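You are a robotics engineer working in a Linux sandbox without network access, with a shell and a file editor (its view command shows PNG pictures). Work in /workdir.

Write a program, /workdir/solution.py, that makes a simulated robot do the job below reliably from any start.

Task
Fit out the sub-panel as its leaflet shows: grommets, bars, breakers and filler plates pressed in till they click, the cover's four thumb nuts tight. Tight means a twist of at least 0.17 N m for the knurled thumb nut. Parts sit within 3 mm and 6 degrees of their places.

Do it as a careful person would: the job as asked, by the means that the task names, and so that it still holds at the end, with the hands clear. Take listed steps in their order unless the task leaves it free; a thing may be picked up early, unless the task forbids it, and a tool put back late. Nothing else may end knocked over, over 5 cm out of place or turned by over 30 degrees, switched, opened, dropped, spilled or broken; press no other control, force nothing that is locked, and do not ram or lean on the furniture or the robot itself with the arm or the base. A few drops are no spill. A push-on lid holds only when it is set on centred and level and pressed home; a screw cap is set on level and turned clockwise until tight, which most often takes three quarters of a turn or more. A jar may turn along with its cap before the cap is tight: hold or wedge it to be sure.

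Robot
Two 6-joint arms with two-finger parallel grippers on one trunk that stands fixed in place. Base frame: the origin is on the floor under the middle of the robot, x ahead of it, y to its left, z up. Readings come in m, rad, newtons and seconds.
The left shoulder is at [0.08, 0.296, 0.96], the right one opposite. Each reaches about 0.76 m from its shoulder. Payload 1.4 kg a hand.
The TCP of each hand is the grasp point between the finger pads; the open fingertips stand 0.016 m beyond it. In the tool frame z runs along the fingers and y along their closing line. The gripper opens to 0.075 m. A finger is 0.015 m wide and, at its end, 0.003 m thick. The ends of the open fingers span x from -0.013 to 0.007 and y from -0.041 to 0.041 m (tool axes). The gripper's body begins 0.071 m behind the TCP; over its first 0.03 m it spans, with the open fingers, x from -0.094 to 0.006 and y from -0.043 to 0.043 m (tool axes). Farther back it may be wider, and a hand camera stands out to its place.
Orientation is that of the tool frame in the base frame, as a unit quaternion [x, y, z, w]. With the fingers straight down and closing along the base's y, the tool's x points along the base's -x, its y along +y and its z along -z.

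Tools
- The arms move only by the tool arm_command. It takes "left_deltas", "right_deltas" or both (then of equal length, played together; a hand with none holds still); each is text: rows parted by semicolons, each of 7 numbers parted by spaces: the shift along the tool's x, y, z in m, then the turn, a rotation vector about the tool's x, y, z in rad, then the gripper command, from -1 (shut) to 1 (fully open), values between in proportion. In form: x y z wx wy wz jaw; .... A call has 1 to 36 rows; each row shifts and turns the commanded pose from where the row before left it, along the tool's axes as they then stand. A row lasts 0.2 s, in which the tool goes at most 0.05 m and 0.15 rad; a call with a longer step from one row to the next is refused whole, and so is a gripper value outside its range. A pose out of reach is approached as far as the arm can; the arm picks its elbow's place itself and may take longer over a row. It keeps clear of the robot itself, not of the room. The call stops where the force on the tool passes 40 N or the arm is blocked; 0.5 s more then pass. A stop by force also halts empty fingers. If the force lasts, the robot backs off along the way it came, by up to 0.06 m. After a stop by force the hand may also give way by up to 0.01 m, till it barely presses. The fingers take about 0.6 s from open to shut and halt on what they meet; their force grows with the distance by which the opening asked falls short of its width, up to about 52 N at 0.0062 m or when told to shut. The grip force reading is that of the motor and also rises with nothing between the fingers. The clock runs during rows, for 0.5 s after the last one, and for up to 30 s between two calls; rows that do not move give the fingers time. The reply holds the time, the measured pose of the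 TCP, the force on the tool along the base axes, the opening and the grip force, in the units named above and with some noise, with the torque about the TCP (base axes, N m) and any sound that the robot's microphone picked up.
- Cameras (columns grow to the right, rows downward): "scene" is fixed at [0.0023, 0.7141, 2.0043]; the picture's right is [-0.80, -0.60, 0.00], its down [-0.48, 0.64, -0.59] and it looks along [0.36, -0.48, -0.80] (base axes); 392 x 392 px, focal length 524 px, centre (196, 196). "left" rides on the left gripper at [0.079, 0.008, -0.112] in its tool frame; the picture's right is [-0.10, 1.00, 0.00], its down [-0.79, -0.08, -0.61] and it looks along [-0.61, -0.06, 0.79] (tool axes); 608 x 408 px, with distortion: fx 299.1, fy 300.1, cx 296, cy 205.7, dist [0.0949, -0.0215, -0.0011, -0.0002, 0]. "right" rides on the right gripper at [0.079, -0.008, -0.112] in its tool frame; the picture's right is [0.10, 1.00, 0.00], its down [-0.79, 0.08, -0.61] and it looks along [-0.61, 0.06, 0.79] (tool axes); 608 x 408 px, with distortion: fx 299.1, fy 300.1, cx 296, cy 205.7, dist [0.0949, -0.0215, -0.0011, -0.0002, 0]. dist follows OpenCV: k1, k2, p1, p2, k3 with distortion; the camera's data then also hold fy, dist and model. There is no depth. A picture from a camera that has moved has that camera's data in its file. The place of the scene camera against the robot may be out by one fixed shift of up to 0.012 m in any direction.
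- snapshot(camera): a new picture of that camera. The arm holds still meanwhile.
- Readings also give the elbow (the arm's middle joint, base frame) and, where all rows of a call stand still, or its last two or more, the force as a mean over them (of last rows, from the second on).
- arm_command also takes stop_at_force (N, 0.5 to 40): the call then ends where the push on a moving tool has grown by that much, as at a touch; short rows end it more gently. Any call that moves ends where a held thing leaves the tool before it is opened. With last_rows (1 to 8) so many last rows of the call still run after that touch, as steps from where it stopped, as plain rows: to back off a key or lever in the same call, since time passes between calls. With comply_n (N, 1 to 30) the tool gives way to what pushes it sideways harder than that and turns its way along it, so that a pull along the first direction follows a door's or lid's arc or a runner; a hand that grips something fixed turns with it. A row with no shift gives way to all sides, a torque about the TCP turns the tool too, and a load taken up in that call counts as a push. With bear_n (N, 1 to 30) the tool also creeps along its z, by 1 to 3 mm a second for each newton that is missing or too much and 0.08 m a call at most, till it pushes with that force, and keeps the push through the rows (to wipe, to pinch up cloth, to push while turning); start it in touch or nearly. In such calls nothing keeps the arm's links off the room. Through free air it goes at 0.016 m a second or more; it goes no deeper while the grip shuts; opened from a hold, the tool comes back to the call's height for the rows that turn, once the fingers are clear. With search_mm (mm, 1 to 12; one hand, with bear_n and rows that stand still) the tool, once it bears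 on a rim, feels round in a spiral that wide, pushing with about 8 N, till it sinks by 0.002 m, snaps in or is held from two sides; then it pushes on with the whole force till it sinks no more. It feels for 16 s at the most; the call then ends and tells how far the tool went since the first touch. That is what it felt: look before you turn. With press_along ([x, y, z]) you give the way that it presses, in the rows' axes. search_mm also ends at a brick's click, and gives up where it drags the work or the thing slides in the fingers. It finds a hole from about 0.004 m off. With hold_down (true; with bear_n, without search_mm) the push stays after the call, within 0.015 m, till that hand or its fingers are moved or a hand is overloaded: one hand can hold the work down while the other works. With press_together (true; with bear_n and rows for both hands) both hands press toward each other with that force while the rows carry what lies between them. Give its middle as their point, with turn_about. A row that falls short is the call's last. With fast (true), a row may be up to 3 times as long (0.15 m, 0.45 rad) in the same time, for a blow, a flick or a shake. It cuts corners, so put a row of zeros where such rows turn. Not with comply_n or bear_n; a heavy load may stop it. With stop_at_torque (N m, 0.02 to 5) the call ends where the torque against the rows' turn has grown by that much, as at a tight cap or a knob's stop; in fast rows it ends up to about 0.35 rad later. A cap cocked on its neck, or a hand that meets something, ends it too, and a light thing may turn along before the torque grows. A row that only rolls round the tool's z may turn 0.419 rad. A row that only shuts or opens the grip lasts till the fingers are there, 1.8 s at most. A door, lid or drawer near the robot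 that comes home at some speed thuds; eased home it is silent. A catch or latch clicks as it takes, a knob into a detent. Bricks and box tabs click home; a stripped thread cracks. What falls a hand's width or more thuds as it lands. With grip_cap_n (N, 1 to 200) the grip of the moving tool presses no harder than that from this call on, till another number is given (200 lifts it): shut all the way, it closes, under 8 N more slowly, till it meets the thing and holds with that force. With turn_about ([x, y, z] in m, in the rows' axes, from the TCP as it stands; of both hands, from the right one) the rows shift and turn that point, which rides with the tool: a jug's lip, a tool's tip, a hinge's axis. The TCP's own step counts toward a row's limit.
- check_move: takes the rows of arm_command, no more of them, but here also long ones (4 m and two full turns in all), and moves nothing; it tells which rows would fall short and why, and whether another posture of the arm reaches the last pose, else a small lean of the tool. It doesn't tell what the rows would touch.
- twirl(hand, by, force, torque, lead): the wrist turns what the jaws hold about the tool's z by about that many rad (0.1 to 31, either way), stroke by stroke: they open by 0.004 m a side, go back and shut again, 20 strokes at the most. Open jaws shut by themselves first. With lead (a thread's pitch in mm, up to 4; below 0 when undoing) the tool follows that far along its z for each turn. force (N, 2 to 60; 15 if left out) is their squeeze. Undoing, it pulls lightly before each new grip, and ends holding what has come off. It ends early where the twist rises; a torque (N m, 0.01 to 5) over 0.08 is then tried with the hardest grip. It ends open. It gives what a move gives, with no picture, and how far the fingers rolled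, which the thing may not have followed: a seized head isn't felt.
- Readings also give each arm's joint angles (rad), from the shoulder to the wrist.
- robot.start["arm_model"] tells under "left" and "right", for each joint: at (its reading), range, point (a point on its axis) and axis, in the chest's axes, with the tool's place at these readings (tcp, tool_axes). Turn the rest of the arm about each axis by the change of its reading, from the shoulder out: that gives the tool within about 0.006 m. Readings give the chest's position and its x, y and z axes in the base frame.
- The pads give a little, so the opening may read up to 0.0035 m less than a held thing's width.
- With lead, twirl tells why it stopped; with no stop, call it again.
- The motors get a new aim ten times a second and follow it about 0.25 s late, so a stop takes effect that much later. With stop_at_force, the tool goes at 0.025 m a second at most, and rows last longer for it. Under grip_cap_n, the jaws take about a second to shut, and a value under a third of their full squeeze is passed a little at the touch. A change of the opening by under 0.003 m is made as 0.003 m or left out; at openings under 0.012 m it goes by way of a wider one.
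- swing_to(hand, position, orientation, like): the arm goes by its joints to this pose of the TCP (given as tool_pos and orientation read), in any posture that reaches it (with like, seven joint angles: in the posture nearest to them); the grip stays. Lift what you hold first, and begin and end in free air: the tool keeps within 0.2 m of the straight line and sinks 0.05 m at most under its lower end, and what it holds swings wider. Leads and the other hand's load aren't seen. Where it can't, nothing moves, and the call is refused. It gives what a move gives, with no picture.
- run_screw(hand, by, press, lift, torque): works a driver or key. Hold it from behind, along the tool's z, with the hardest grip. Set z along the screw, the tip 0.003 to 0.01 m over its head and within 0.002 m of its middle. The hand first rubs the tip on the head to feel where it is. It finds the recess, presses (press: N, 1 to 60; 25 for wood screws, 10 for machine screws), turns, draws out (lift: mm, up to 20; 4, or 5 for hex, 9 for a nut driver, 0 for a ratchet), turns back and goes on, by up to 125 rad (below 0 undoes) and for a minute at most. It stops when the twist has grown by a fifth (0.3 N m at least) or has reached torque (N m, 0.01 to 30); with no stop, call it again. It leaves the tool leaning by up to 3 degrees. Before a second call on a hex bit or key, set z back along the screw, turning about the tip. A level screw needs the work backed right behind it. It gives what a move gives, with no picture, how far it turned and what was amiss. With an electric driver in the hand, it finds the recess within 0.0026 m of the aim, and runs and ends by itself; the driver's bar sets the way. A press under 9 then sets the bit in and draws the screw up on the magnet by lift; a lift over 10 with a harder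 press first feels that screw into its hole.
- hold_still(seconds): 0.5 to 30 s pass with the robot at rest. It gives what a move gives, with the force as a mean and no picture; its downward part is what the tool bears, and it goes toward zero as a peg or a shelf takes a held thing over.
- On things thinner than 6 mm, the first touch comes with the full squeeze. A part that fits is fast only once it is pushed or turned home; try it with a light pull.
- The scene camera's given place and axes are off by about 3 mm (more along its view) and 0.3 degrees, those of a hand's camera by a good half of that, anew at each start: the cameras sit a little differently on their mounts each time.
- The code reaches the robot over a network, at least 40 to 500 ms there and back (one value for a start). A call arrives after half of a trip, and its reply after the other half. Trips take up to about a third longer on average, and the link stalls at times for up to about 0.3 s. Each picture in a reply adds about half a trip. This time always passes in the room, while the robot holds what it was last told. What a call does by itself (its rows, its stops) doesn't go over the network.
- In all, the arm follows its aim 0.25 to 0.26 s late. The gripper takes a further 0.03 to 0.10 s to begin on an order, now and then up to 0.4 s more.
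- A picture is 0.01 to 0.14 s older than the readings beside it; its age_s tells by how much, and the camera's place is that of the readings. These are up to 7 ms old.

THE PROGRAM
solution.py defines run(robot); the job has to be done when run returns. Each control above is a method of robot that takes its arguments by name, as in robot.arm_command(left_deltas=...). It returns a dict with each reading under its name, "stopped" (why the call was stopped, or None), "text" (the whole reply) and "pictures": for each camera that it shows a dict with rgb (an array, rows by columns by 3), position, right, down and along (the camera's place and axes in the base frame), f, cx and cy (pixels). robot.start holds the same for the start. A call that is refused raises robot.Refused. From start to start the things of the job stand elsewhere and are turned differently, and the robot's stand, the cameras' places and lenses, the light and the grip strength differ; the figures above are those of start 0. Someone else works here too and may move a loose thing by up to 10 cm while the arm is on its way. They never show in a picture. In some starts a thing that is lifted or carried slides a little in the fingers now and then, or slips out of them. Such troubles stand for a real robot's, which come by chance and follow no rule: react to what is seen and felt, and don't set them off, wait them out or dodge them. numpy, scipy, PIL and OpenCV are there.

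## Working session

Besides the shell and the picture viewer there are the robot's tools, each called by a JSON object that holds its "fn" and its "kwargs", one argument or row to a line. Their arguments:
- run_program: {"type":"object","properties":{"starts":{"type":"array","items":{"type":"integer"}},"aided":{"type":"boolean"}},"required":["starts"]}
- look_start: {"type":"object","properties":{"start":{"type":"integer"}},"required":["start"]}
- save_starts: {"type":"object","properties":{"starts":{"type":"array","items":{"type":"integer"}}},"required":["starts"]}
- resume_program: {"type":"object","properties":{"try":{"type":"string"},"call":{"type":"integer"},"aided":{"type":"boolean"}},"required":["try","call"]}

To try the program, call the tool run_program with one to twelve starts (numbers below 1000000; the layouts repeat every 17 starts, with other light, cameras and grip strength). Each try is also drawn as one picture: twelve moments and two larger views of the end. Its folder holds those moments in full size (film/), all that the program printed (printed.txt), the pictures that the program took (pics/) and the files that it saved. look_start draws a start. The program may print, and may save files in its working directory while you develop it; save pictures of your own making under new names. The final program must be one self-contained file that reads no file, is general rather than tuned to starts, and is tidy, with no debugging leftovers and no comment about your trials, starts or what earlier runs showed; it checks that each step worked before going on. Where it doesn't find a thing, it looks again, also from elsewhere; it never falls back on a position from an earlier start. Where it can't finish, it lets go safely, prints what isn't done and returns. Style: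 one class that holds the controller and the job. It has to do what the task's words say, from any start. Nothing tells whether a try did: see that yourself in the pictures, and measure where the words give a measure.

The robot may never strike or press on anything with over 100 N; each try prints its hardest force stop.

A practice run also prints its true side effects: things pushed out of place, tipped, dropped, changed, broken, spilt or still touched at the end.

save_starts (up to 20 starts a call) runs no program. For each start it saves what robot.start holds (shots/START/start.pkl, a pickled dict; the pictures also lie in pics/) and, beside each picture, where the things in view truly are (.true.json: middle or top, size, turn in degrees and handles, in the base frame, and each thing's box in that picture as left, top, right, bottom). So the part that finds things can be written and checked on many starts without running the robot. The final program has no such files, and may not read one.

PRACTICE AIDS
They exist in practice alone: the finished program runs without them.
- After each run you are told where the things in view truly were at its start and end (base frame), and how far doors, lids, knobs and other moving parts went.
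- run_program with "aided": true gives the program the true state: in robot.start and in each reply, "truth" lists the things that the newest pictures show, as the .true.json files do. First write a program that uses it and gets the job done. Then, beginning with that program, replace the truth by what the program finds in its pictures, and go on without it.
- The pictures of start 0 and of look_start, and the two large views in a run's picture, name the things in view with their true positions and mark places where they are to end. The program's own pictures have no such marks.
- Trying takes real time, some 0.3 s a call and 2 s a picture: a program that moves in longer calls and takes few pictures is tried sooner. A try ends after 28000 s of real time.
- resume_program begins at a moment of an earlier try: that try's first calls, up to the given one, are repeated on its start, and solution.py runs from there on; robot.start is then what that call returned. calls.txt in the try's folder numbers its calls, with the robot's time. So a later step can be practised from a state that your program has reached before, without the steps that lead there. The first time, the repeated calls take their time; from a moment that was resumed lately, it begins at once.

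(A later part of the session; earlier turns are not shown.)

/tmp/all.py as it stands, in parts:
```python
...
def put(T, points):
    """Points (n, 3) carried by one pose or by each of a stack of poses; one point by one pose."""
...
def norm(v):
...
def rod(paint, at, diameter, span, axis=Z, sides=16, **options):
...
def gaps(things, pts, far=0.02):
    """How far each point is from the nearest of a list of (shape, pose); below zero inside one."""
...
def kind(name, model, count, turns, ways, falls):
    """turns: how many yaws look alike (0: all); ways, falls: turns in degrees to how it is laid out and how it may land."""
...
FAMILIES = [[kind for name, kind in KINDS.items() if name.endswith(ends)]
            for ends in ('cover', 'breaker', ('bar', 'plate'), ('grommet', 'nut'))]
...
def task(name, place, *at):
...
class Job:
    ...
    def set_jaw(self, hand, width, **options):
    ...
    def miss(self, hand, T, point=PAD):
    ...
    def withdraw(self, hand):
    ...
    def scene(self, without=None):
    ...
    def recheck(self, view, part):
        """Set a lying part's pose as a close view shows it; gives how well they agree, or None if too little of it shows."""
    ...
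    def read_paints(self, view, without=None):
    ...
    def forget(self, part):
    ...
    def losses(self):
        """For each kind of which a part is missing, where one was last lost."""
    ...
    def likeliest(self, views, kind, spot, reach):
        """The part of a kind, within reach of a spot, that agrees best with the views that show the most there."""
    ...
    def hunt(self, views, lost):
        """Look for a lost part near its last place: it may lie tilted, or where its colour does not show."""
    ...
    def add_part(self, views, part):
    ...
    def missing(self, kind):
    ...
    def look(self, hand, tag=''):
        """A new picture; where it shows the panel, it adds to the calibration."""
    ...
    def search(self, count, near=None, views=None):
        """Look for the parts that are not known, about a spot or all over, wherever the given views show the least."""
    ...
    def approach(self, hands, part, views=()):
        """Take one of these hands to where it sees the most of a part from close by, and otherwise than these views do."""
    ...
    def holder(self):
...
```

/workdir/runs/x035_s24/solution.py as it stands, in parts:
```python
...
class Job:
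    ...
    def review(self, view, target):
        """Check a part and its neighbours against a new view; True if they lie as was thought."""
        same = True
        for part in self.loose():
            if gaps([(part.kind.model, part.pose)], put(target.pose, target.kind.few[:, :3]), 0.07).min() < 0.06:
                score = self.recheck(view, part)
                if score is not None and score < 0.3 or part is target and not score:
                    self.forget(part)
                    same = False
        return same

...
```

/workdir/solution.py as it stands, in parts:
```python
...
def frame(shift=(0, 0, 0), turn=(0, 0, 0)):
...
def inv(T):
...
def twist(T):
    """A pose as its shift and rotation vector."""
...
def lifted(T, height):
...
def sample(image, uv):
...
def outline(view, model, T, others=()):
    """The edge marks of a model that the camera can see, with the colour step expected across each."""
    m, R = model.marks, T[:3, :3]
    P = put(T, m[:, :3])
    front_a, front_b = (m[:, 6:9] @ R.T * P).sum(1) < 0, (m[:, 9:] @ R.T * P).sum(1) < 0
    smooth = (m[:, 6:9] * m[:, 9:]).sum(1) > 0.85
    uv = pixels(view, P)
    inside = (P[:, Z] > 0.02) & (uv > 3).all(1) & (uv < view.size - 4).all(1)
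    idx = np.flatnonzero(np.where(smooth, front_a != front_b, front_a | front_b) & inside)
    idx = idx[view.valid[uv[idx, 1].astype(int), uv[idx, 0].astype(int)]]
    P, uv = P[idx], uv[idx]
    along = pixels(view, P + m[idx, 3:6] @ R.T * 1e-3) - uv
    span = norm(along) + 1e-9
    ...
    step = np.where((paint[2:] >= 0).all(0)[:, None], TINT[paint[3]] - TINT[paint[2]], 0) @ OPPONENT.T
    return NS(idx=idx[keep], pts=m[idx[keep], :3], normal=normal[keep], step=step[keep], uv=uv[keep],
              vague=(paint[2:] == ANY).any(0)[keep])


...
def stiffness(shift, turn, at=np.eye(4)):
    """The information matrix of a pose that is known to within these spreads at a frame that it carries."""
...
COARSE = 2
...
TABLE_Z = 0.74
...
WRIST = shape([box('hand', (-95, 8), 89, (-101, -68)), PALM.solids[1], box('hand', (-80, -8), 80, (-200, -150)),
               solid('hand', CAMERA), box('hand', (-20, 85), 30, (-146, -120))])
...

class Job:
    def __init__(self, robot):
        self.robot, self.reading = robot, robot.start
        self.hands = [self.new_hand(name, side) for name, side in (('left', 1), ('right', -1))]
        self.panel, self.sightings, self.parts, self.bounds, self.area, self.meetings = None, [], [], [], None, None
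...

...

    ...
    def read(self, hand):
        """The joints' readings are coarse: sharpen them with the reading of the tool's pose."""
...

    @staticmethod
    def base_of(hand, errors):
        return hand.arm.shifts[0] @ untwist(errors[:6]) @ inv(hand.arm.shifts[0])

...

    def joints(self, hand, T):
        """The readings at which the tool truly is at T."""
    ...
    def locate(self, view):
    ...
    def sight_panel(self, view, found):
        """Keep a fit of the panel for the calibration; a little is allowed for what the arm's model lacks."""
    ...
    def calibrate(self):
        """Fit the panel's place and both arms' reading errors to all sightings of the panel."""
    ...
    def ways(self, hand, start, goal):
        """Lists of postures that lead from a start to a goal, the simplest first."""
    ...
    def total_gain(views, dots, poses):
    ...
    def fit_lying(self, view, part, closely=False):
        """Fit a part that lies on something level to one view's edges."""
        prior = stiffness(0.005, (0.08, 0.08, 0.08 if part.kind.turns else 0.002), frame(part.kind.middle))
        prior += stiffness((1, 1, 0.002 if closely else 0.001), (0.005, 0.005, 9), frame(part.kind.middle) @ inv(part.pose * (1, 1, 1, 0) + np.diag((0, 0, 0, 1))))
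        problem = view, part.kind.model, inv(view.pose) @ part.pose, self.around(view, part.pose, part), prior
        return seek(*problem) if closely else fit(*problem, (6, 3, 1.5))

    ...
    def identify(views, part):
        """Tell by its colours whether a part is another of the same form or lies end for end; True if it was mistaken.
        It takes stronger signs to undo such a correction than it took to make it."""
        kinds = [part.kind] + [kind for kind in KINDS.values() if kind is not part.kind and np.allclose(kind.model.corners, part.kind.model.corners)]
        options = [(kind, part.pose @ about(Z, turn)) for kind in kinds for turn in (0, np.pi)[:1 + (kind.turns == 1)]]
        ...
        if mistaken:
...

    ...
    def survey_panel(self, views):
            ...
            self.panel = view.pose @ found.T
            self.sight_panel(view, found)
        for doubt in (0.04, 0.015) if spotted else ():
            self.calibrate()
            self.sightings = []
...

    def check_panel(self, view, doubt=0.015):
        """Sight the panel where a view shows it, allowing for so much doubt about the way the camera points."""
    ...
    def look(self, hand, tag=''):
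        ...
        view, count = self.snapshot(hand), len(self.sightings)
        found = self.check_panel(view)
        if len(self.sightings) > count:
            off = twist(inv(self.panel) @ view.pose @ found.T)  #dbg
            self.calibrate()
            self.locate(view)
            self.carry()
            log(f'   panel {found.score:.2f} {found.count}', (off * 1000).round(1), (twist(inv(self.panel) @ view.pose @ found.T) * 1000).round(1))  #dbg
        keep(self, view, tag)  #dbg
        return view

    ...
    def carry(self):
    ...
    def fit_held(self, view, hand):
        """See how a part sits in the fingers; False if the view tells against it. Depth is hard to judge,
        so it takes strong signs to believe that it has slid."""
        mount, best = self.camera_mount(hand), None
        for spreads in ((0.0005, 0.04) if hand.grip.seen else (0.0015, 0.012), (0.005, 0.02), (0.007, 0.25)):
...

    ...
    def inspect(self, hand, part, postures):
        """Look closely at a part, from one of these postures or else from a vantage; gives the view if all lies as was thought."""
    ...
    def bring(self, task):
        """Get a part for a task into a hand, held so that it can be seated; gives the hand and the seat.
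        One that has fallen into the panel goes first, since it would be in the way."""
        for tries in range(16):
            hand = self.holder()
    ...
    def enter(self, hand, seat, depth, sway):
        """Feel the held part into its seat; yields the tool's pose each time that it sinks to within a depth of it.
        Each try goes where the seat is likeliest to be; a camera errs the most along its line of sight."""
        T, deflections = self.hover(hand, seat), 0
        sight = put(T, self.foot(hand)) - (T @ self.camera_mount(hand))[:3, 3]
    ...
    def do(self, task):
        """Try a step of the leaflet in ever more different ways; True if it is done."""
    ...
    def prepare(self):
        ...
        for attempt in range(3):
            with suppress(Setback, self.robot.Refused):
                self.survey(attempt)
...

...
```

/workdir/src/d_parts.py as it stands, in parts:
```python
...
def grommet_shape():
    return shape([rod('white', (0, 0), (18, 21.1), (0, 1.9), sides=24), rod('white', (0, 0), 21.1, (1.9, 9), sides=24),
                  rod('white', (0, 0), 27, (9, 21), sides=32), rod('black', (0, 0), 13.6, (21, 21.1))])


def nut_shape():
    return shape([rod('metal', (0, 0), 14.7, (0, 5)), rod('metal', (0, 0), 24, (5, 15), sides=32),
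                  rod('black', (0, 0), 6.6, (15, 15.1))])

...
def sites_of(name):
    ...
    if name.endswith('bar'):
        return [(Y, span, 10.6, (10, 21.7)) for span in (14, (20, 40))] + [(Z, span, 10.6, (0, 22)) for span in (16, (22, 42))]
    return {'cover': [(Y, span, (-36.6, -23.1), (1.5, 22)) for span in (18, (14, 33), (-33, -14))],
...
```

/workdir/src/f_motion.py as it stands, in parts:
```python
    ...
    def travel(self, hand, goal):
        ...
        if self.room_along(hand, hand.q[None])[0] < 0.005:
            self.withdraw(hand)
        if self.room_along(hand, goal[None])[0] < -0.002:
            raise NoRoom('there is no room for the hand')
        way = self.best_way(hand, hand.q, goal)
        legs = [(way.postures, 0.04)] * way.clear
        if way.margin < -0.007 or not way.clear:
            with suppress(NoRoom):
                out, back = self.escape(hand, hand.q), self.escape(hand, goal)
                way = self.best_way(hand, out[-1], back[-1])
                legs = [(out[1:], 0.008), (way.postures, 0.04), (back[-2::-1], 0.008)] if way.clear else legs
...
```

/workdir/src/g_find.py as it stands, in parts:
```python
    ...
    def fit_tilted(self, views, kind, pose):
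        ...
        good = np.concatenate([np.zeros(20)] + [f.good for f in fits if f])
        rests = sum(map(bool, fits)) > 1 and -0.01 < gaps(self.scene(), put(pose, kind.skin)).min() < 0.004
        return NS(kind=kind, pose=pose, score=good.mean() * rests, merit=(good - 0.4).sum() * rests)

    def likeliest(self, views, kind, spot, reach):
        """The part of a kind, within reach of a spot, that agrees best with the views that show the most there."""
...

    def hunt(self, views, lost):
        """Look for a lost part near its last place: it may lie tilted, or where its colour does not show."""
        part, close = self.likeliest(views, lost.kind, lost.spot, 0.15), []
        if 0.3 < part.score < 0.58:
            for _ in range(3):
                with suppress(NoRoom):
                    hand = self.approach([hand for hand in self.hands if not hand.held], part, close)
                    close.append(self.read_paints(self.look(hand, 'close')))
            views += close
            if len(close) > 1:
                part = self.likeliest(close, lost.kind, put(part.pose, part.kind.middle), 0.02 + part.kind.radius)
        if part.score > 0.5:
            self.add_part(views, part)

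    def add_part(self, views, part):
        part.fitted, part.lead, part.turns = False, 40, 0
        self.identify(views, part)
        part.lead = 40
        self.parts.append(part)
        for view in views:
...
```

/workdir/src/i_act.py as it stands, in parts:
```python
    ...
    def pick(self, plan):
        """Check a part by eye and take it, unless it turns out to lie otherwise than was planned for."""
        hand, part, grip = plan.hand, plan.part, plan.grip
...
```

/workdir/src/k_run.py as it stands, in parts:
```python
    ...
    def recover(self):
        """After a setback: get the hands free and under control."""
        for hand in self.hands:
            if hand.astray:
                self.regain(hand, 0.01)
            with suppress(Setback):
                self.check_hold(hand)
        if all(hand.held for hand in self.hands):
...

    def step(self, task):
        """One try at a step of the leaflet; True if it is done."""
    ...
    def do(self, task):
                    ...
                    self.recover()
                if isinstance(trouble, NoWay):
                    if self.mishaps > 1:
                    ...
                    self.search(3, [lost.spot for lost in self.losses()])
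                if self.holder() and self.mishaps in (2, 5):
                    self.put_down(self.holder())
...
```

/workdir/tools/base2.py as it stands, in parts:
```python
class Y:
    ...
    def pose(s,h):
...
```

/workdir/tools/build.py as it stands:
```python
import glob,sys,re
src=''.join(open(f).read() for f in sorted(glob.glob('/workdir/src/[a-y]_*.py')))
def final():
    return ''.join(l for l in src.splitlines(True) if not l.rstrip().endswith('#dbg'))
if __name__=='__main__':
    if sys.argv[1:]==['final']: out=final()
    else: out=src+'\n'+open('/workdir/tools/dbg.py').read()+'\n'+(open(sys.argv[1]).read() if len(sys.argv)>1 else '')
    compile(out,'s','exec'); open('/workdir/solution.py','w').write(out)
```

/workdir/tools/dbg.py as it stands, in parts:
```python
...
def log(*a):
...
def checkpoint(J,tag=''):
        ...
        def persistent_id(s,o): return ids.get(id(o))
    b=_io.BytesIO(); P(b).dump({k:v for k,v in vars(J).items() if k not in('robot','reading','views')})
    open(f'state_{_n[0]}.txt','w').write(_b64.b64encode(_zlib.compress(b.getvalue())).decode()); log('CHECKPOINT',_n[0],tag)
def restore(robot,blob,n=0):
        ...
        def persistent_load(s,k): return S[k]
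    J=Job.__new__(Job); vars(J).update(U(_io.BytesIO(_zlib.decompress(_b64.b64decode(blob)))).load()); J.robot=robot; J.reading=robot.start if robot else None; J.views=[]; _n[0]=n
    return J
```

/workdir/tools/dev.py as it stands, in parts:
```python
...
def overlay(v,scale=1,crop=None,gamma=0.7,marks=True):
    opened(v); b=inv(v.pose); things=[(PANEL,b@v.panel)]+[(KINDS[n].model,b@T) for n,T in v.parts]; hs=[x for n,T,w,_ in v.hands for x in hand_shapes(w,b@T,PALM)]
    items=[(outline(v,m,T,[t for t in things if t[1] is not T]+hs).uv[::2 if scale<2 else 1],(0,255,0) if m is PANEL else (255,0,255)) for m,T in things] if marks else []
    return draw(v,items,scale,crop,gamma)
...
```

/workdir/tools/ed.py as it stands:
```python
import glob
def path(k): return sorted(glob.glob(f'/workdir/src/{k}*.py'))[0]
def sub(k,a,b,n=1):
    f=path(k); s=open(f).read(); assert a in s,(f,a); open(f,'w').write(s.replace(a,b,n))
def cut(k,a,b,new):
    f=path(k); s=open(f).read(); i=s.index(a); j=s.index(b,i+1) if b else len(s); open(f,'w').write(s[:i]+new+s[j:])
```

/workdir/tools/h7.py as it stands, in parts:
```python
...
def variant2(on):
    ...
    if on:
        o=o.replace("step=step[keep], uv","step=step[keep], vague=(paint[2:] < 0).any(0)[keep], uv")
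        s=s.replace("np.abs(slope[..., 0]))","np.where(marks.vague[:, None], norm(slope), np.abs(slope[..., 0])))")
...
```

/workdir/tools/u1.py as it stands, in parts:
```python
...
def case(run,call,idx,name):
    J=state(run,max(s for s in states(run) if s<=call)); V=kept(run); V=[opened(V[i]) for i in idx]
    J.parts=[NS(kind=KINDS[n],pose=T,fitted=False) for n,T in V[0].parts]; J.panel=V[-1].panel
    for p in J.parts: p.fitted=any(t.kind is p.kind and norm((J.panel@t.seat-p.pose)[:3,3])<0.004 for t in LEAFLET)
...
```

```bash
cd /workdir; cat > /tmp/e.py <<'EOF'
from ed import *
sub('d',"rod('black', (0, 0), 13.6, (21, 21.1))])","*(rod('black', (0, 0), 13.6, ends) for ends in ((-0.1, 0), (21, 21.1)))])")
sub('d',"rod('black', (0, 0), 6.6, (15, 15.1))])","*(rod('black', (0, 0), 6.6, ends) for ends in ((-0.1, 0), (15, 15.1)))])")
sub('d',"        return [(Y, span, 10.6, (10, 21.7)) for span in (14, (20, 40))] + [(Z, span, 10.6, (0, 22)) for span in (16, (22, 42))]",
"""        return [*((Y, span, 10.6, (10, 21.7)) for span in (14, (20, 40))), *((Z, span, 10.6, (0, 22)) for span in (16, (22, 42))),
                *((Y, span, 16.2, (0, 10)) for span in (14, (20, 40)))]""")
cut('g',"        rests = sum(map(bool, fits))","    def likeliest",'''        if sum(map(bool, fits)) < 2 or not -0.01 < gaps(self.scene(), put(pose, kind.skin)).min() < 0.004:
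            return NS(kind=kind, pose=pose, score=0, merit=-np.inf)
        return NS(kind=kind, pose=pose, score=good.mean(), merit=(good - 0.35).sum())

''')
cut('g','    def hunt(','    def add_part','''    def hunt(self, views, lost):
        """Look for a lost part near its last place: it may lie tilted, or where its colour does not show.
        A doubtful find has to be borne out by views from close by."""
        part, close, enough = self.likeliest(views, lost.kind, lost.spot, 0.15), [], 0.5
        if 0.28 < part.score < 0.58:
            for _ in range(3):
                with suppress(NoRoom):
                    hand = self.approach([hand for hand in self.hands if not hand.held], part, close)
                    close.append(self.read_paints(self.look(hand, 'close')))
            views += close
        if len(close) > 1:
            first, spot = part, put(part.pose, part.kind.middle)
            part = self.likeliest(close, lost.kind, spot, 0.02 + part.kind.radius)
            if part.score and first.score > 0.38 and norm(put(part.pose, part.kind.middle) - spot) < 0.004:
                enough = 0.38
        if part.score > enough:
            self.add_part(views, part)

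''')
sub('i_act','''        self.withdraw(hand)
        if not grip.extra:
''','''        try:
            self.withdraw(hand)
        except Setback:
            if hand.held and norm(self.miss(hand, part.pose @ grip.tool)) < 0.015:
                hand.held = None
                self.forget(part)
            raise
        if not grip.extra:
''')
sub('i_act','''"""Check a part by eye and take it, unless it turns out to lie otherwise than was planned for."""''','''"""Check a part by eye and take it, unless it lies otherwise than was planned for or does not come away."""''')
sub('k','''        for hand in self.hands:
            if hand.astray:
''','''        for hand in self.hands:
            if not hand.held and hand.jaw == -1 and hand.width > 0.004:
                self.set_jaw(hand, hand.width + 0.012)
            if hand.astray:
''')
cut('k',"                if isinstance(trouble, NoWay):","                if self.holder() and",'''                    self.look_again(task.kind, isinstance(trouble, NoWay))
''')
sub('k','''    def step(''','''    def look_again(self, kind, widely):
        """Look for what was lost. If no part of a kind can be had time and again, doubt what is known of the loose ones."""
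        if self.losses():
            self.search(3, [lost.spot for lost in self.losses()])
            widely &= self.missing(kind) > 0 or self.mishaps > 2
        if widely and self.mishaps > 1:
            family = next(family for family in FAMILIES if kind in family)
            self.parts = [part for part in self.parts if part.fitted or self.mishaps < 4 and part.kind not in family]
        if widely:
            self.search(8 if self.mishaps == 1 else 12)

    def step(''')
EOF
cd tools; PYTHONPATH=. python3 /tmp/e.py; sed -n 1,62p ../src/k_run.py;  TO=500 ./par u6.py "['neutral bar','grommet']" "['ground bar','thumb nut']"
```

```text
    # ------------------------------------------------------------ the job

    def recover(self):
        """After a setback: get the hands free and under control."""
        for hand in self.hands:
            if not hand.held and hand.jaw == -1 and hand.width > 0.004:
                self.set_jaw(hand, hand.width + 0.012)
            if hand.astray:
                self.regain(hand, 0.01)
            with suppress(Setback):
                self.check_hold(hand)
        if all(hand.held for hand in self.hands):
            self.let_go(self.hands[0], 0.012)
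            self.withdraw(self.hands[0])

    def look_again(self, kind, widely):
        """Look for what was lost. If no part of a kind can be had time and again, doubt what is known of the loose ones."""
        if self.losses():
            self.search(3, [lost.spot for lost in self.losses()])
            widely &= self.missing(kind) > 0 or self.mishaps > 2
        if widely and self.mishaps > 1:
            family = next(family for family in FAMILIES if kind in family)
            self.parts = [part for part in self.parts if part.fitted or self.mishaps < 4 and part.kind not in family]
        if widely:
            self.search(8 if self.mishaps == 1 else 12)

    def step(self, task):
        """One try at a step of the leaflet; True if it is done."""
        nut = next((part for part in self.parts if part.fitted and norm((part.pose - self.panel @ task.seat)[:3, 3]) < 0.005), None)
        if task.kind.name == 'thumb nut' and nut:
            return self.wind(nut)
        if task.kind.name == 'neutral bar':
            self.gather()
        hand, seat = self.bring(task)
        checkpoint(self, 'brought')  #dbg
        if {'thumb nut': self.start_nut, 'cover': self.lay_cover}.get(task.kind.name, self.push_home)(hand, seat):
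            return task.kind.name != 'thumb nut' or self.step(task)
        self.failures.append(self.panel @ seat @ hand.grip.tool)
        return False

    def do(self, task):
        """Try a step of the leaflet in ever more different ways; True if it is done."""
        trouble, self.failures = None, []
        for self.mishaps in range(7):
            try:
                if self.mishaps:
                    self.recover()
                    self.look_again(task.kind, isinstance(trouble, NoWay))
                if self.holder() and self.mishaps in (2, 5):
                    self.put_down(self.holder())
                trouble = None
                if self.step(task):
                    return True
                log('FAILED', task.place)  #dbg
            except (Setback, self.robot.Refused) as setback:
                log('SETBACK', task.place, setback)  #dbg
                trouble = setback
        return False

    def prepare(self):
        """Survey the table, from other places if that fails; False if the panel is not found."""
neutral bar 3 [ 0.  0. -1.] [0.352 0.352 0.329]
grommet 1 [ 0.  0. -1.] [0.091 0.071 0.091]
grommet 2 [0. 1. 0.] [0.066 0.066 0.029]
ground bar 3 [ 0.  0. -1.] [0.353 0.353 0.329]
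thumb nut 1 [ 0.  0. -1.] [0.145 0.072 0.146]
thumb nut 2 [0. 1. 0.] [0.417 0.034 0.043]
```

```bash
cd /workdir/tools; cat > u7.py <<'EOF'
from u1 import *
for run,call,idx,name,spot in eval(sys.argv[1]):
    J,V,kind=case(run,call,idx,name); J.parts=[p for p in J.parts if norm(put(p.pose,p.kind.middle)[:2]-spot)>0.012]
    for v in V: J.read_paints(v)
    p=J.likeliest(V,kind,np.r_[spot,0.75],0.15 if len(V)!=3 else 0.04); print(run,idx,name,put(p.pose,kind.middle).round(3),p.pose[2,:3].round(2),round(p.score,2),[J.recheck(v,p) for v in V] if 'nut' in name else '',flush=True)
EOF
sed -i 's/fitted=False) for n,T/fitted=False,lead=40) for n,T/' u1.py
TO=400 ./par u7.py "[('044_start76',1252,[127,128,129,126],'thumb nut',(.282,-.009)),('044_start76',1258,[130,131,132],'thumb nut',(.282,-.009))]" "[('044_start76',1292,[144,145,146,150],'thumb nut',(.282,-.009)),('044_start46',60,[15,16,17,18],'grommet',(.696,-.083))]"; head -12 d11.py | cut -c1-160
```

```text
044_start76 [127, 128, 129, 126] thumb nut [ 0.282 -0.008  0.745] [-0.05  0.02 -1.  ] 0.58 [np.float64(0.6636597048271925), np.float64(0.5621046417939414), np.float64(0.8896459318287417), np.float64(0.7126765069598879)]
044_start76 [130, 131, 132] thumb nut [ 0.282 -0.009  0.745] [ 0.   -0.04 -1.  ] 0.5 [np.float64(0.46555110774496306), np.float64(0.48860399812759897), np.float64(0.8590317087938196)]
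044_start76 [144, 145, 146, 150] thumb nut [ 0.282 -0.009  0.745] [-0.02  0.06 -1.  ] 0.51 [np.float64(0.4882542551253663), np.float64(0.8755691185488432), np.float64(0.44764177569421726), np.float64(0.4746968486019036)]
044_start46 [15, 16, 17, 18] grommet [ 0.683 -0.045  0.756] [-0.63 -0.09  0.77] 0 
# detector test over all surveys (16 views), with the current calibration code
from c1 import *
from d1 import compare,tkind,NAMES
RUNS=[r.split('/')[-1] for p in('034','037','041') for r in sorted(glob.glob(f'/workdir/runs/{p}_*'))]
def truths(run,n):
    out=[];c=0
    for name,k,r in records(run):
        c+=name=='snapshot'
        if c>n: break
        for t in r.get('truth',[]):
            if (t['name'] in NAMES or t['name'] in KINDS) and not any(o['name']==t['name'] and norm(np.subtract(o['centre'],t['centre']))<0.005 for o in out): o
    return out
```

```bash
cd /workdir/tools; TO=560 ./par d11.py "RUNS[::4]" "RUNS[1::4]" 2>&1 | cut -c1-200 | tail -20
```

```text
17 59s 19 / 17 err 1.1 2.6 0.57/162471 0.57/8514 0.56/7740 0.73/1634 
21 12s 19 / 19 err 0.5 0.9 0.61/235192 0.56/3175 0.69/6415 0.73/734 
25 55s 19 / 18 err 0.8 1.8 0.63/277083 0.58/15404 0.65/8003 0.64/1216 
29 36s 19 / 19 err 0.7 1.5 0.51/114106 0.59/9782 0.64/4152 0.70/1280 
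33 16s 19 / 19 err 0.9 2.2 0.65/340526 0.59/6284 0.60/5671 0.58/1004 
34 17s 19 / 18 err 1.0 2.1 0.62/226222 0.52/7475 0.65/4953 0.74/2571 
43 59s 18 / 18 err 0.6 1.2 0.59/245243 0.64/14841 0.59/6453 0.62/894 ['grommet']
     MISS grommet [0.657, 0.049, 0.75] t0 -> none
18 23s 19 / 16 err 0.9 2.2 0.60/138544 0.61/12732 0.69/8062 0.70/1396 
22 31s 19 / 19 err 0.7 2.0 0.59/354818 0.51/8740 0.60/6945 0.59/1187 
26 22s 19 / 17 err 0.6 1.7 0.61/168594 0.60/10528 0.65/7891 0.68/2049 
30 30s 19 / 17 err 1.0 1.9 0.54/120211 0.58/18539 0.59/6997 0.68/1686 
35 17s 19 / 19 err 0.8 2.1 0.61/195788 0.62/20444 0.63/9624 0.73/1803 
37 45s 19 / 16 err 0.8 1.6 0.58/168481 0.58/6993 0.57/5922 0.70/1262 
45 30s 19 / 17 err 0.6 1.2 0.56/147445 0.57/5056 0.54/6877 0.67/1731 
```

```bash
cd /workdir/tools; grep -n "NS(kind" dry.py | cut -c1-200; TO=570 ./par dry.py "[17,19,21,23,25,27]" "[18,20,22,24,26,28]" 2>&1 | cut -c1-220 | tail -20
```

```text
50:    J.parts=[NS(kind=KINDS[n],pose=T,fitted=False) for n,T in P]; J.bounds=[(BACKDROP,J.panel)]; J.misfit=lambda v,s:0*s[:,0]; J.lay_out([]); J.trace=[]
56:        if not c: J.parts.append(NS(kind=tk.kind,pose=J.panel@tk.seat,fitted=True)); line.append('%d:--'%i); continue
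17 50s 191MB 0:r65 1:r73 2:<mmet l stick 0.13 [ 0. 38.]>l00Ps<mmet l stick 0.62 [22. 51.]>l00Psl57Psl10sr78 3:l43h 4:r97 5:l57 6:l36 7:l27h 8:l16h 9:r37 10:l15h 11:l02sl21h 12:r45sr89 13:l98a231/6 14:r85a99/42 15:r85a240
19 16s 191MB 0:r78 1:r78 2:r73 3:l37h 4:l19h 5:r32h 6:l40 7:l30h 8:l18h 9:r49 10:l26h 11:l24sr48 12:r60 13:l99a237/0 14:r96a168/18 15:r99a240/0 16:-- 17:l30sr60 18:l44sr87
21 27s 191MB 0:l78 1:r75 2:l30 3:l17h 4:l45h 5:l31h 6:l45 7:l57 8:l37 9:l17sl45 10:l13hh 11:l12hh 12:r93 13:l99a240/6 14:r89a105/36 15:r99a240/6 16:l78a102/42 17:l27 18:l35sr70
23 26s 191MB 0:l78 1:r56 2:l18sr78 3:l18~Psl46h 4:l46h 5:l36h 6:l50 7:l28h 8:l18h 9:l50 10:r09h 11:l16hh 12:r48sr96 13:l99a240/0 14:r91a231/6 15:r97a240/0 16:l37a228/12 17:l39 18:l41sr87
25 22s 191MB 0:l78 1:r78 2:l68 3:l97 4:l37h 5:l28sl72 6:l25sl49 7:l31h 8:l19h 9:l49 10:l22h 11:l14hh 12:r96 13:l99a240/0 14:r96a141/24 15:r99a240/0 16:r43a132/30 17:l28 18:l39sr77
27 18s 191MB 0:r78 1:r78 2:r46 3:l36h 4:l41sr98 5:l38h 6:l24h 7:l29h 8:l21h 9:l49 10:l21h 11:l20h 12:r48sr96 13:l99a240/0 14:r96a156/24 15:r99a240/0 16:l93a135/30 17:l35 18:l46
18 58s 132MB 0:r58 1:r64 2:r69 3:l59~Psl36h 4:l36h 5:l21sl54 6:l18h 7:l23h 8:l37Psl99Psl04hh 9:l18h 10:l20h 11:l06sl19h 12:r85 13:l96a207/12 14:r85a84/42 15:r99a240/0 16:l75a45/48 17:r52 18:l35sr70
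20 20s 135MB 0:r78 1:r78 2:r76 3:l46h 4:l46h 5:r27sr71 6:l26h 7:l38h 8:r10sr49 9:l26h 10:l18h 11:l12sl26h 12:r74 13:r99a240/6 14:r93a147/18 15:r99a240/0 16:-- 17:r62 18:r59
22 28s 135MB 0:r78 1:r75 2:r73 3:l17h 4:l29h 5:l34h 6:l22h 7:l16hh 8:l05sl25h 9:l23h 10:l21h 11:l21h 12:r96 13:l98a234/6 14:r93a114/30 15:r94a240/0 16:r28a87/48 17:r52 18:l39sr77
24 15s 135MB 0:r78 1:r78 2:r78 3:l09~Psl98 4:l35h 5:l30h 6:l24h 7:l32h 8:-- 9:l23sr46 10:l27h 11:l22h 12:r96 13:l99a240/0 14:r93a123/30 15:r97a240/6 16:l85a96/36 17:l28sr56 18:l27sr77
26 20s 135MB 0:l78 1:l56 2:-- 3:l43h 4:l35h 5:l26sl66 6:l46 7:l23h 8:l11hh 9:l44 10:l13sl36 11:l06sl24h 12:r93 13:l99a240/0 14:r89a111/36 15:r99a240/6 16:l85a108/42 17:r53 18:l35sr70
28 20s 136MB 0:l78 1:l78 2:r06 3:l36h 4:l37h 5:l28sl72 6:l49 7:l69 8:l19h 9:l49 10:l24h 11:l23sr54 12:r48sr96 13:l99a240/0 14:r96a138/24 15:r99a240/0 16:r52hPsr13ha147/24 17:r46 18:l39sr77
```

```bash
cd /workdir; sed -n 150,176p src/d_parts.py | cut -c1-200; head -20 src/a_geom.py; python3 -c "import pyflakes" ; python3 tools/build.py final; awk '{n=length($0); if(n>160)a++; if(n>140)b++; if(n>120)c++} END {print NR,a,b,c}' solution.py; grep -n "look(.*'" solution.py | cut -c1-120
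```

```text
    suits = np.outer((1, 0.6, 0.6), np.minimum(left - right, 0.018)[able] / 0.018)
    return np.concatenate([(frame(shift) @ poses)[able] for shift in shifts]), suits.ravel()


def task(name, place, *at):
    return NS(kind=KINDS[name], place=place, seat=frame(np.array(at) / 1000))


def slot(number):
    return (number - 5.5) * PITCH, SLOT_Y


LEAFLET = [*(task('grommet', f'hole {i + 1}', *at, -8.7) for i, at in enumerate(HOLES)),
           task('neutral bar', 'the white seat', -SEAT_X, SEAT_Y, 2.5), task('ground bar', 'the green seat', SEAT_X, SEAT_Y, 2.5),
           task('30 A breaker', 'slots 1 and 2', *slot(1.5), SLOT_Z),
           *(task('20 A breaker', f'slot {n}', *slot(n), SLOT_Z) for n in (3, 5, 6)),
           *(task('15 A breaker', f'slot {n}', *slot(n), SLOT_Z) for n in (4, 7, 8)),
           task('cover', 'the studs', 0, 0, RIM),
           *(task('thumb nut', f'stud {i + 1}', *at, RIM + 1.5) for i, at in enumerate(STUDS)),
           *(task('filler plate', f'slot {n}', *slot(n), RIM - 6) for n in (9, 10))]


def overlap(a, b):
    """Whether two parts would take up the same room."""
    near = norm(a.pose[:3, 3] - b.pose[:3, 3]) < 2 * (a.kind.radius + b.kind.radius)
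    return near and any((gaps([(other.kind.model, other.pose)], put(one.pose, one.kind.few[:, :3])) < 0.001).mean() > 0.2
                        for one, other in ((a, b), (b, a)))
"""Fit out the sub-panel: grommets, bars, breakers, cover, thumb nuts and filler plates.

Everything is found by fitting solid models to the hand cameras' pictures. The panel also serves as the
target on which the arms' readings are calibrated. Poses are 4 x 4 matrices in metres; models are drawn in mm.
"""
from contextlib import suppress
from functools import lru_cache
from types import SimpleNamespace as NS

import cv2
import numpy as np
from scipy.spatial import ConvexHull
from scipy.spatial.transform import Rotation

# ---------------------------------------------------------------- poses

X, Y, Z = 0, 1, 2
UP = np.array([0.0, 0.0, 1.0])
QUARTER = np.pi / 2

2423 2 9 123
1462:                    close.append(self.read_paints(self.look(hand, 'close')))
1698:    def look(self, hand, tag=''):
1757:                    views.append(self.look(hand, 'search'))
1847:        view, spot = self.look(hand, 'inspect'), put(part.pose, part.kind.middle)
1871:            self.fit_held(self.look(hand, 'held'), hand)
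1880:        view = self.look(taker, 'offer')
1890:        self.fit_held(self.look(taker, 'taken'), taker)
1903:        self.recheck(self.look(hand, 'stood'), part)
2144:        view = self.look(hand, 'hover')
2254:            self.recheck(self.look(hand, 'laid'), cover)
2313:        tools = frame(put(self.seen_pose(self.look(hand, 'nut'), None, self.panel, at, 0.001), at[:3, 3]) - nut.posTraceback (most recent call last):
  File "<string>", line 1, in <module>
    import pyflakes
ModuleNotFoundError: No module named 'pyflakes'
```

```bash
cd /workdir; sed -i -E "s/self\.look\((hand|taker), '[a-z]+'\)/self.look(\1)/g; s/def look\(self, hand, tag=''\)/def look(self, hand)/; s/keep\(self, view, tag\)  #dbg/keep(self, view, _caller())  #dbg/" src/*.py
cat >> tools/dbg.py <<'EOF'
def _caller():
    import sys
    n=sys._getframe(2).f_code.co_name
    return dict(hunt='close',pick='held',hand_over='offer',stand='stood',sight_seat='hover',lay_cover='laid',wind='nut').get(n,n)
EOF
echo "def _caller(): return ''" >> tools/dev.py
python3 tools/build.py final; cat > tools/lint.py <<'EOF'
import ast,re,collections
s=open('/workdir/solution.py').read(); t=ast.parse(s)
loads=collections.Counter(n.id for n in ast.walk(t) if isinstance(n,ast.Name) and isinstance(n.ctx,ast.Load))
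attrs=collections.Counter(n.attr for n in ast.walk(t) if isinstance(n,ast.Attribute) and isinstance(n.ctx,ast.Load))
for n in ast.walk(t):
    if isinstance(n,ast.FunctionDef):
        if not loads[n.name] and not attrs[n.name]: print('unused def',n.name)
        L={m.id for m in ast.walk(n) if isinstance(m,ast.Name) and isinstance(m.ctx,ast.Load)}
        S={m.id for m in ast.walk(n) if isinstance(m,ast.Name) and isinstance(m.ctx,ast.Store)}|{a.arg for a in n.args.args}
        if S-L-{'_'}: print(n.name,'unused',S-L-{'_'})
for n in t.body:
    if isinstance(n,ast.Assign):
        for m in ast.walk(n):
            if isinstance(m,ast.Name) and isinstance(m.ctx,ast.Store) and not loads[m.id]: print('unused const',m.id)
st={n.attr for n in ast.walk(t) if isinstance(n,ast.Attribute) and isinstance(n.ctx,ast.Store)}|{k.arg for n in ast.walk(t) if isinstance(n,ast.Call) and getattr(n.func,'id','')=='NS' for k in n.keywords if k.arg}
print('attrs never read',[a for a in st if not attrs[a]])
import builtins
defined={n.id for n in ast.walk(t) if isinstance(n,ast.Name) and isinstance(n.ctx,ast.Store)}|{n.name for n in ast.walk(t) if isinstance(n,(ast.FunctionDef,ast.ClassDef,ast.ExceptHandler))}|{a.arg for a in ast.walk(t) if isinstance(a,ast.arg)}|{(a.asname or a.name) for n in ast.walk(t) if isinstance(n,(ast.Import,ast.ImportFrom)) for a in n.names}
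print('undefined',[k for k in loads if k not in defined and not hasattr(builtins,k)])
for i,l in enumerate(s.splitlines(),1):
    if len(l)>140: print(i,len(l),l.strip()[:260])
EOF
python3 tools/lint.py; grep -n "#" solution.py | grep -v "# ----" | cut -c1-170
```

```text
unused def __init__
camera_mount unused {'self'}
fit_mount unused {'self'}
spot_panel unused {'self'}
rates unused {'self'}
friction unused {'self'}
look unused {'found'}
attrs never read ['uv']
undefined []
789 144 shifts = [np.c_[-lead.max(1), (left - right - 0.007) * side / 2 - (left + right) / 2, 0.0065 - P[..., Z].min(1)] for side in (0, -0.7, 0.7)]
1099 143 merit = [np.r_[r[:end + 1], np.full(8, r[end])][:8].mean() + r[:end + 1].min() / 2 - 0.02 * lengths[end] for r, end in zip(room, ends)]
1299 163 prior += stiffness((1, 1, 0.002 if closely else 0.001), (0.005, 0.005, 9), frame(part.kind.middle) @ inv(part.pose * (1, 1, 1, 0) + np.diag((0, 0, 0, 1))))
1319 149 kinds = [part.kind] + [kind for kind in KINDS.values() if kind is not part.kind and np.allclose(kind.model.corners, part.kind.model.corners)]
1366 146 moves = frame(middle) @ flat_poses(grid(steps, steps, steps[::2] / kind.radius * 0.8 if part.rest.turns else [0]), 0) @ frame(-middle)
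1405 168 twin = any(o.kind is best.kind and o.stage >= best.stage and norm(twist(inv(o.pose) @ best.pose) * (1, 1, 1, 0.03, 0.03, 0.03)) < 0.003 for o in offers)
1418 143 steps = random.normal(size=(len(poses), 6)) * random.choice((0, 0.5, 1, 2), (len(poses), 1)) / np.repeat([1, 0.7 * kind.radius], 3)
1514 149 room = self.arm_room(hand, self.joints(hand, lifted(tools, 0.003)), things, np.minimum((grips.width + grips.extra)[k] + spare, FULL_OPENING))
1588 155 score[:, grips.seats] = self.ease(hand, seats, subset(grips, grips.seats), things, 0.006, 0.0008, 0.04 + 0.04 * part.kind.name.endswith('breaker'))
396:# Lightness, warmth and greenness of each paint against the table's wood, and their spreads.
610:# The hand as an obstacle and as points to keep clear; the farther from the fingertips, the more room a point needs.
775:# A bar serves as a stick when it is held by its +x end; in the stick's frame, as in the tool's, z runs to the tip.
819:# An arm's reading errors: its base (shift, turn), its joints' zeros, its camera's mount (shift, turn).
```

```bash
cd /workdir; cat > /tmp/e.py <<'EOF'
from ed import *
for k,name in (('e','camera_mount'),('e','fit_mount'),('e','spot_panel'),('f','rates'),('f','friction')):
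    sub(k,f'    def {name}(self, ',f'    @staticmethod\n    def {name}(')
sub('i_act','''        found = self.check_panel(view)
        if len(self.sightings) > count:
            off = twist(inv(self.panel) @ view.pose @ found.T)  #dbg
            self.calibrate()
            self.locate(view)
            self.carry()
            log(f'   panel {found.score:.2f} {found.count}', (off * 1000).round(1), (twist(inv(self.panel) @ view.pose @ found.T) * 1000).round(1))  #dbg
''','''        self.check_panel(view)
        if len(self.sightings) > count:
            self.calibrate()
            self.locate(view)
            self.carry()
''')
sub('i_act','''            self.sight_panel(view, found)
        return found
''','''            self.sight_panel(view, found)
''')
sub('g','''        prior = stiffness(0.005, (0.08, 0.08, 0.08 if part.kind.turns else 0.002), frame(part.kind.middle))
        prior += stiffness((1, 1, 0.002 if closely else 0.001), (0.005, 0.005, 9), frame(part.kind.middle) @ inv(part.pose * (1, 1, 1, 0) + np.diag((0, 0, 0, 1))))
''','''        level = frame(part.kind.middle) @ inv(frame(-part.pose[:3, 3]) @ part.pose)
        prior = stiffness(0.005, (0.08, 0.08, 0.08 if part.kind.turns else 0.002), frame(part.kind.middle))
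        prior += stiffness((1, 1, 0.002 if closely else 0.001), (0.005, 0.005, 9), level)
''')
sub('k','''            except (Setback, self.robot.Refused) as setback:''','''            except self.troubles as setback:''')
sub('k','''suppress(Setback, self.robot.Refused)''','''suppress(*self.troubles)''',2)
sub('e','''        self.robot, self.reading = robot, robot.start
''','''        self.robot, self.reading, self.troubles = robot, robot.start, (Setback, robot.Refused, ValueError)
''')
sub('e','''class Job:
''','''class Job:
    """The controller of both arms, and the job that they do."""

''')
EOF
cd tools; PYTHONPATH=. python3 /tmp/e.py; cd ..; sed -i "s/if k not in('robot','reading','views')/if k not in('robot','reading','views','troubles')/; s/J.robot=robot; J.reading/J.robot=robot; J.troubles=(Setback,robot.Refused) if robot else (Setback,); J.reading/" tools/dbg.py
cat > tools/wrap.py <<'EOF'
import glob,ast,re,sys
W=124
def split(l):
    if len(l)<=W or l.rstrip().endswith('#dbg') or l.lstrip().startswith(('#','"""')): return [l]
    stack=[];q=None;best=None;ind=len(l)-len(l.lstrip())
    for i,c in enumerate(l):
        if q: q=None if c==q else q; continue
        if c in'\'"': q=c
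        elif c in'([{': stack.append(i+1)
        elif c in')]}': stack=stack[:-1]
        elif c==' ' and stack and 40<i<=W:
            word=re.match(r' (for|if|and|or|else) ',l[i:])
            if word or l[i-1]==',':
                col=stack[-1]
                if col+len(l)-i-1<=W:
                    merit=-30*len(stack)+(25 if word and word[1]=='for' else 12 if word and word[1] in('and','or') else 0)+i*0.25-(0.3*max(0,col-60))
                    if best is None or merit>best[0]: best=(merit,i,col)
    if not best: return [l]
    return [l[:best[1]],' '*best[2]+l[best[1]+1:]]
left=0
for f in sorted(glob.glob('/workdir/src/*.py')):
    L=open(f).read().split('\n'); out=[x for l in L for x in split(l)]; open(f,'w').write('\n'.join(out))
    for l in out:
        if len(l)>W and not l.endswith('#dbg'): print(f[13:19],len(l),l.strip())
EOF
python3 tools/build.py final; cp solution.py /tmp/before.py; python3 tools/wrap.py; python3 tools/build.py final; python3 -c "
import ast;print(ast.dump(ast.parse(open('/tmp/before.py').read()))==ast.dump(ast.parse(open('/workdir/solution.py').read())))"; python3 tools/lint.py
```

```text
b_visi 136 near = np.flatnonzero((np.abs(local - model.corners.mean(0)[:, None]) < (model.high - model.low)[:, None] / 2 + far).all(0))
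b_visi 138 seen = shows[((inv(T)[:, :3, 3] - marks[:, :3].mean(0)) @ ways.T).argmax(1)] & (depth[:, 0] < sample(view.depth, uv / COARSE) + 0.003)
f_moti 129 """Postures that wind from a tight spot up into the open: a tree of small steps grows where it is roomy, high and new."""
g_find 125 """Set a lying part's pose as a close view shows it; gives how well they agree, or None if too little of it shows."""
g_find 139 """Check a part and its neighbours against a new view, unless two searches have borne them out; True if they lie as was thought."""
g_find 129 """Poses in which a part may lie about these spots, however it is tilted: a crowd of them climbs on edges and colours."""
g_find 143 steps = random.normal(size=(len(poses), 6)) * random.choice((0, 0.5, 1, 2), (len(poses), 1)) / np.repeat([1, 0.7 * kind.radius], 3)
g_find 140 some, merit = random.permutation(np.flatnonzero(shows.any(0)))[:int(900 / blur)], 0.01 * self.total_gain(views, kind.few, poses)
h_plan 136 """Note how far the table is seen to go, and poses for handing over: best beside the panel, so that nothing can fall into it."""
h_plan 132 able = (put(tools, WRIST.corners).min(1)[:, [X, Z]] > (0.15, TABLE_Z + 0.1)).all(1) & (tools[:, Y, Z] * hand.side < 0.1)
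i_act. 134 framed = (np.abs(rays[:, :2]) < (0.85, 0.58)).all(1) & ((rays[:, Y] < -0.17) | (np.abs(rays[:, X]) > 0.25 + 0.6 * rays[:, Y]))
i_act. 131 """Look closely at a part, from one of these postures or else from a vantage; gives the view if all lies as was thought."""
i_act. 140 view = self.inspect(hand, part, self.joints(hand, lifted(tools, (TABLE_Z + 0.105 - tools[:, Z, 3]).clip(0.02 * np.arange(4), 0.1))))
True
unused def __init__
attrs never read ['uv']
undefined []
1468 143 steps = random.normal(size=(len(poses), 6)) * random.choice((0, 0.5, 1, 2), (len(poses), 1)) / np.repeat([1, 0.7 * kind.radius], 3)
```

```bash
cd /workdir; cat > /tmp/e.py <<'EOF'
from ed import *
sub('b',"near = np.flatnonzero((np.abs(local - model.corners.mean(0)[:, None]) < (model.high - model.low)[:, None] / 2 + far).all(0))",
    "middle, half = model.corners.mean(0)[:, None], (model.high - model.low)[:, None] / 2\n        near = np.flatnonzero((np.abs(local - middle) < half + far).all(0))")
sub('b',"seen = shows[((inv(T)[:, :3, 3] - marks[:, :3].mean(0)) @ ways.T).argmax(1)] & (depth[:, 0] < sample(view.depth, uv / COARSE) + 0.003)",
    "seen = shows[((inv(T)[:, :3, 3] - marks[:, :3].mean(0)) @ ways.T).argmax(1)]\n    seen &= depth[:, 0] < sample(view.depth, uv / COARSE) + 0.003")
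sub('b',"step=step[keep], uv=uv[keep],\n              vague=","step=step[keep], vague=")
sub('f','Postures that wind from a tight spot up into the open: a tree of small steps grows where it is roomy, high and new.','Postures that wind from a tight spot up into the open.\n\n        A tree of small steps grows where it is roomy, high and new.')
sub('g',"Set a lying part's pose as a close view shows it; gives how well they agree, or None if too little of it shows.","Set a lying part's pose as a close view shows it; gives how well they agree, or None if too little shows.")
sub('g',"Check a part and its neighbours against a new view, unless two searches have borne them out; True if they lie as was thought.","Check a part and its neighbours against a new view; True if they lie as was thought.\n\n        One that two searches have borne out is not doubted again.")
sub('g',"Poses in which a part may lie about these spots, however it is tilted: a crowd of them climbs on edges and colours.","Poses in which a part may lie about these spots, at any tilt: a crowd of them climbs on edges and colours.")
sub('g',"steps = random.normal(size=(len(poses), 6)) * random.choice((0, 0.5, 1, 2), (len(poses), 1)) / np.repeat([1, 0.7 * kind.radius], 3)","steps = random.normal(size=(len(poses), 6)) * random.choice((0, 0.5, 1, 2), (len(poses), 1))\n            steps[:, 3:] /= 0.7 * kind.radius")
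sub('g',"some, merit = random.permutation(np.flatnonzero(shows.any(0)))[:int(900 / blur)], 0.01 * self.total_gain(views, kind.few, poses)","some = random.permutation(np.flatnonzero(shows.any(0)))[:int(900 / blur)]\n            merit = 0.01 * self.total_gain(views, kind.few, poses)")
sub('h',"Note how far the table is seen to go, and poses for handing over: best beside the panel, so that nothing can fall into it.","Note how far the table is seen to go, and poses for handing over.\n\n        These are best beside the panel, so that nothing can fall into it.")
sub('h',"able = (put(tools, WRIST.corners).min(1)[:, [X, Z]] > (0.15, TABLE_Z + 0.1)).all(1) & (tools[:, Y, Z] * hand.side < 0.1)","able = (put(tools, WRIST.corners).min(1)[:, [X, Z]] > (0.15, TABLE_Z + 0.1)).all(1)\n            able &= tools[:, Y, Z] * hand.side < 0.1")
sub('i_act',"framed = (np.abs(rays[:, :2]) < (0.85, 0.58)).all(1) & ((rays[:, Y] < -0.17) | (np.abs(rays[:, X]) > 0.25 + 0.6 * rays[:, Y]))","framed = (np.abs(rays[:, :2]) < (0.85, 0.58)).all(1)\n        framed &= (rays[:, Y] < -0.17) | (np.abs(rays[:, X]) > 0.25 + 0.6 * rays[:, Y])")
sub('i_act',"Look closely at a part, from one of these postures or else from a vantage; gives the view if all lies as was thought.","Look closely at a part, best from one of these postures; gives the view if all lies as was thought.")
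sub('i_act',"view = self.inspect(hand, part, self.joints(hand, lifted(tools, (TABLE_Z + 0.105 - tools[:, Z, 3]).clip(0.02 * np.arange(4), 0.1))))","tools = lifted(tools, (TABLE_Z + 0.105 - tools[:, Z, 3]).clip(0.02 * np.arange(4), 0.1))\n        view = self.inspect(hand, part, self.joints(hand, tools))")
# blank line in two-line docstrings
sub('g','if it was mistaken.\n        It takes','if it was mistaken.\n\n        It takes')
sub('g','does not show.\n        A doubtful','does not show.\n\n        A doubtful')
sub('i_act','and the seat.\n        One that','and the seat.\n\n        One that')
sub('j','a depth of it.\n        Each try','a depth of it.\n\n        Each try')
sub('i_act','''False if the view tells against it. Depth is hard to judge,
        so it takes strong''','''False if the view tells against it.

        Depth is hard to judge, so it takes strong''')
EOF
cd tools; PYTHONPATH=. python3 /tmp/e.py; cd ..; sed -i 's/items=\[(outline(v,m,T,\[t for t in things if t\[1\] is not T\]+hs).uv\[/items=[(pixels(v,put(T,outline(v,m,T,[t for t in things if t[1] is not T]+hs).pts))[/' tools/dev.py; python3 tools/build.py final; python3 tools/lint.py; grep -n "\.uv" src/*.py; grep -n "^def gaps" -A18 solution.py; sed -n '/^def develop/,/^def outline/p' solution.py | head -70; wc solution.py
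```

```text
unused def __init__
attrs never read ['uv']
undefined []
1468 143 steps = random.normal(size=(len(poses), 6)) * random.choice((0, 0.5, 1, 2), (len(poses), 1)) / np.repeat([1, 0.7 * kind.radius], 3)
246:def gaps(things, pts, far=0.02):
247-    """How far each point is from the nearest of a list of (shape, pose); below zero inside one."""
248-    if pts.size > 300000 and len(pts) > 1:
249-        return np.concatenate([gaps(things, half, far) for half in np.array_split(pts, 2)])
250-    flat = np.ascontiguousarray(pts.reshape(-1, 3).T)
251-    out, low, high = np.full(flat.shape[1], far), flat.min(1, initial=9) - far, flat.max(1, initial=-9) + far
252-    for model, T in things:
253-        corners = put(T, model.corners)
254-        if (corners.min(0) < high).all() and (corners.max(0) > low).all():
255-            local = T[:3, :3].T @ (flat - T[:3, 3:])
256-            near = np.flatnonzero((np.abs(local - model.corners.mean(0)[:, None]) < (model.high - model.low)[:, None] / 2 + far).all(0))
257-            local = local[:, near]
258-            for s in model.solids if len(near) else ():
259-                if s.high[Z] - s.low[Z] > 4e-4:
260-                    out[near] = np.minimum(out[near], (s.planes[:, :3] @ local + s.planes[:, 3:]).max(0))
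261-    return out.reshape(pts.shape[:-1])
262-
263-
264-def cast(scene, rays):
def develop(picture):
    """A picture freed of its distortion, with the camera's pose as it was read."""
    (h, w), f, centre = picture['rgb'].shape[:2], picture['f'], np.array([picture['cx'], picture['cy']])
    lens = np.array([[f, 0, centre[0]], [0, picture.get('fy', f), centre[1]], [0, 0, 1]])
    f *= 1.06
    ideal = np.array([[f, 0, centre[0]], [0, f, centre[1]], [0, 0, 1]])
    distortion = np.array(picture.get('dist', np.zeros(5)), float)
    mx, my = cv2.initUndistortRectifyMap(lens, distortion, None, ideal, (w, h), cv2.CV_32FC1)
    rgb = cv2.remap(picture['rgb'].astype(np.float32), mx, my, cv2.INTER_CUBIC, borderMode=cv2.BORDER_REPLICATE)
    axes = Rotation.from_matrix(np.array([picture[key] for key in ('right', 'down', 'along')]).T)
    return NS(log=np.log(cv2.GaussianBlur(rgb.clip(0, 255), (0, 0), 0.8) + 20), f=f, centre=centre, size=np.array([w, h]),
              valid=(mx > 1) & (mx < w - 2) & (my > 3) & (my < h - 2), read=frame(picture['position'], axes.as_rotvec()))


def pixels(view, P):
    return P[..., :2] / np.maximum(P[..., 2:], 1e-3) * view.f + view.centre


def rays_at(view, uv):
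    return np.c_[(uv - view.centre) / view.f, np.ones(len(uv))]


def sample(image, uv):
    flat = np.asarray(uv, np.float32).reshape(-1, 2)
    where = np.vstack([flat, np.zeros((256 - len(flat) % 256, 2), np.float32)]).reshape(-1, 256, 2)
    out = cv2.remap(image, where, None, cv2.INTER_LINEAR, borderMode=cv2.BORDER_REPLICATE)
    return out.reshape(-1, *image.shape[2:])[:len(flat)].reshape(*uv.shape[:-1], *image.shape[2:])


def outline(view, model, T, others=()):
  2498  16841 140623 solution.pyTraceback (most recent call last):
  File "/workdir/tools/build.py", line 8, in <module>
    compile(out,'s','exec'); open('/workdir/solution.py','w').write(out)
    ~~~~~~~^^^^^^^^^^^^^^^^
  File "s", line 258
    local = local[:, near]
IndentationError: unexpected indent
```

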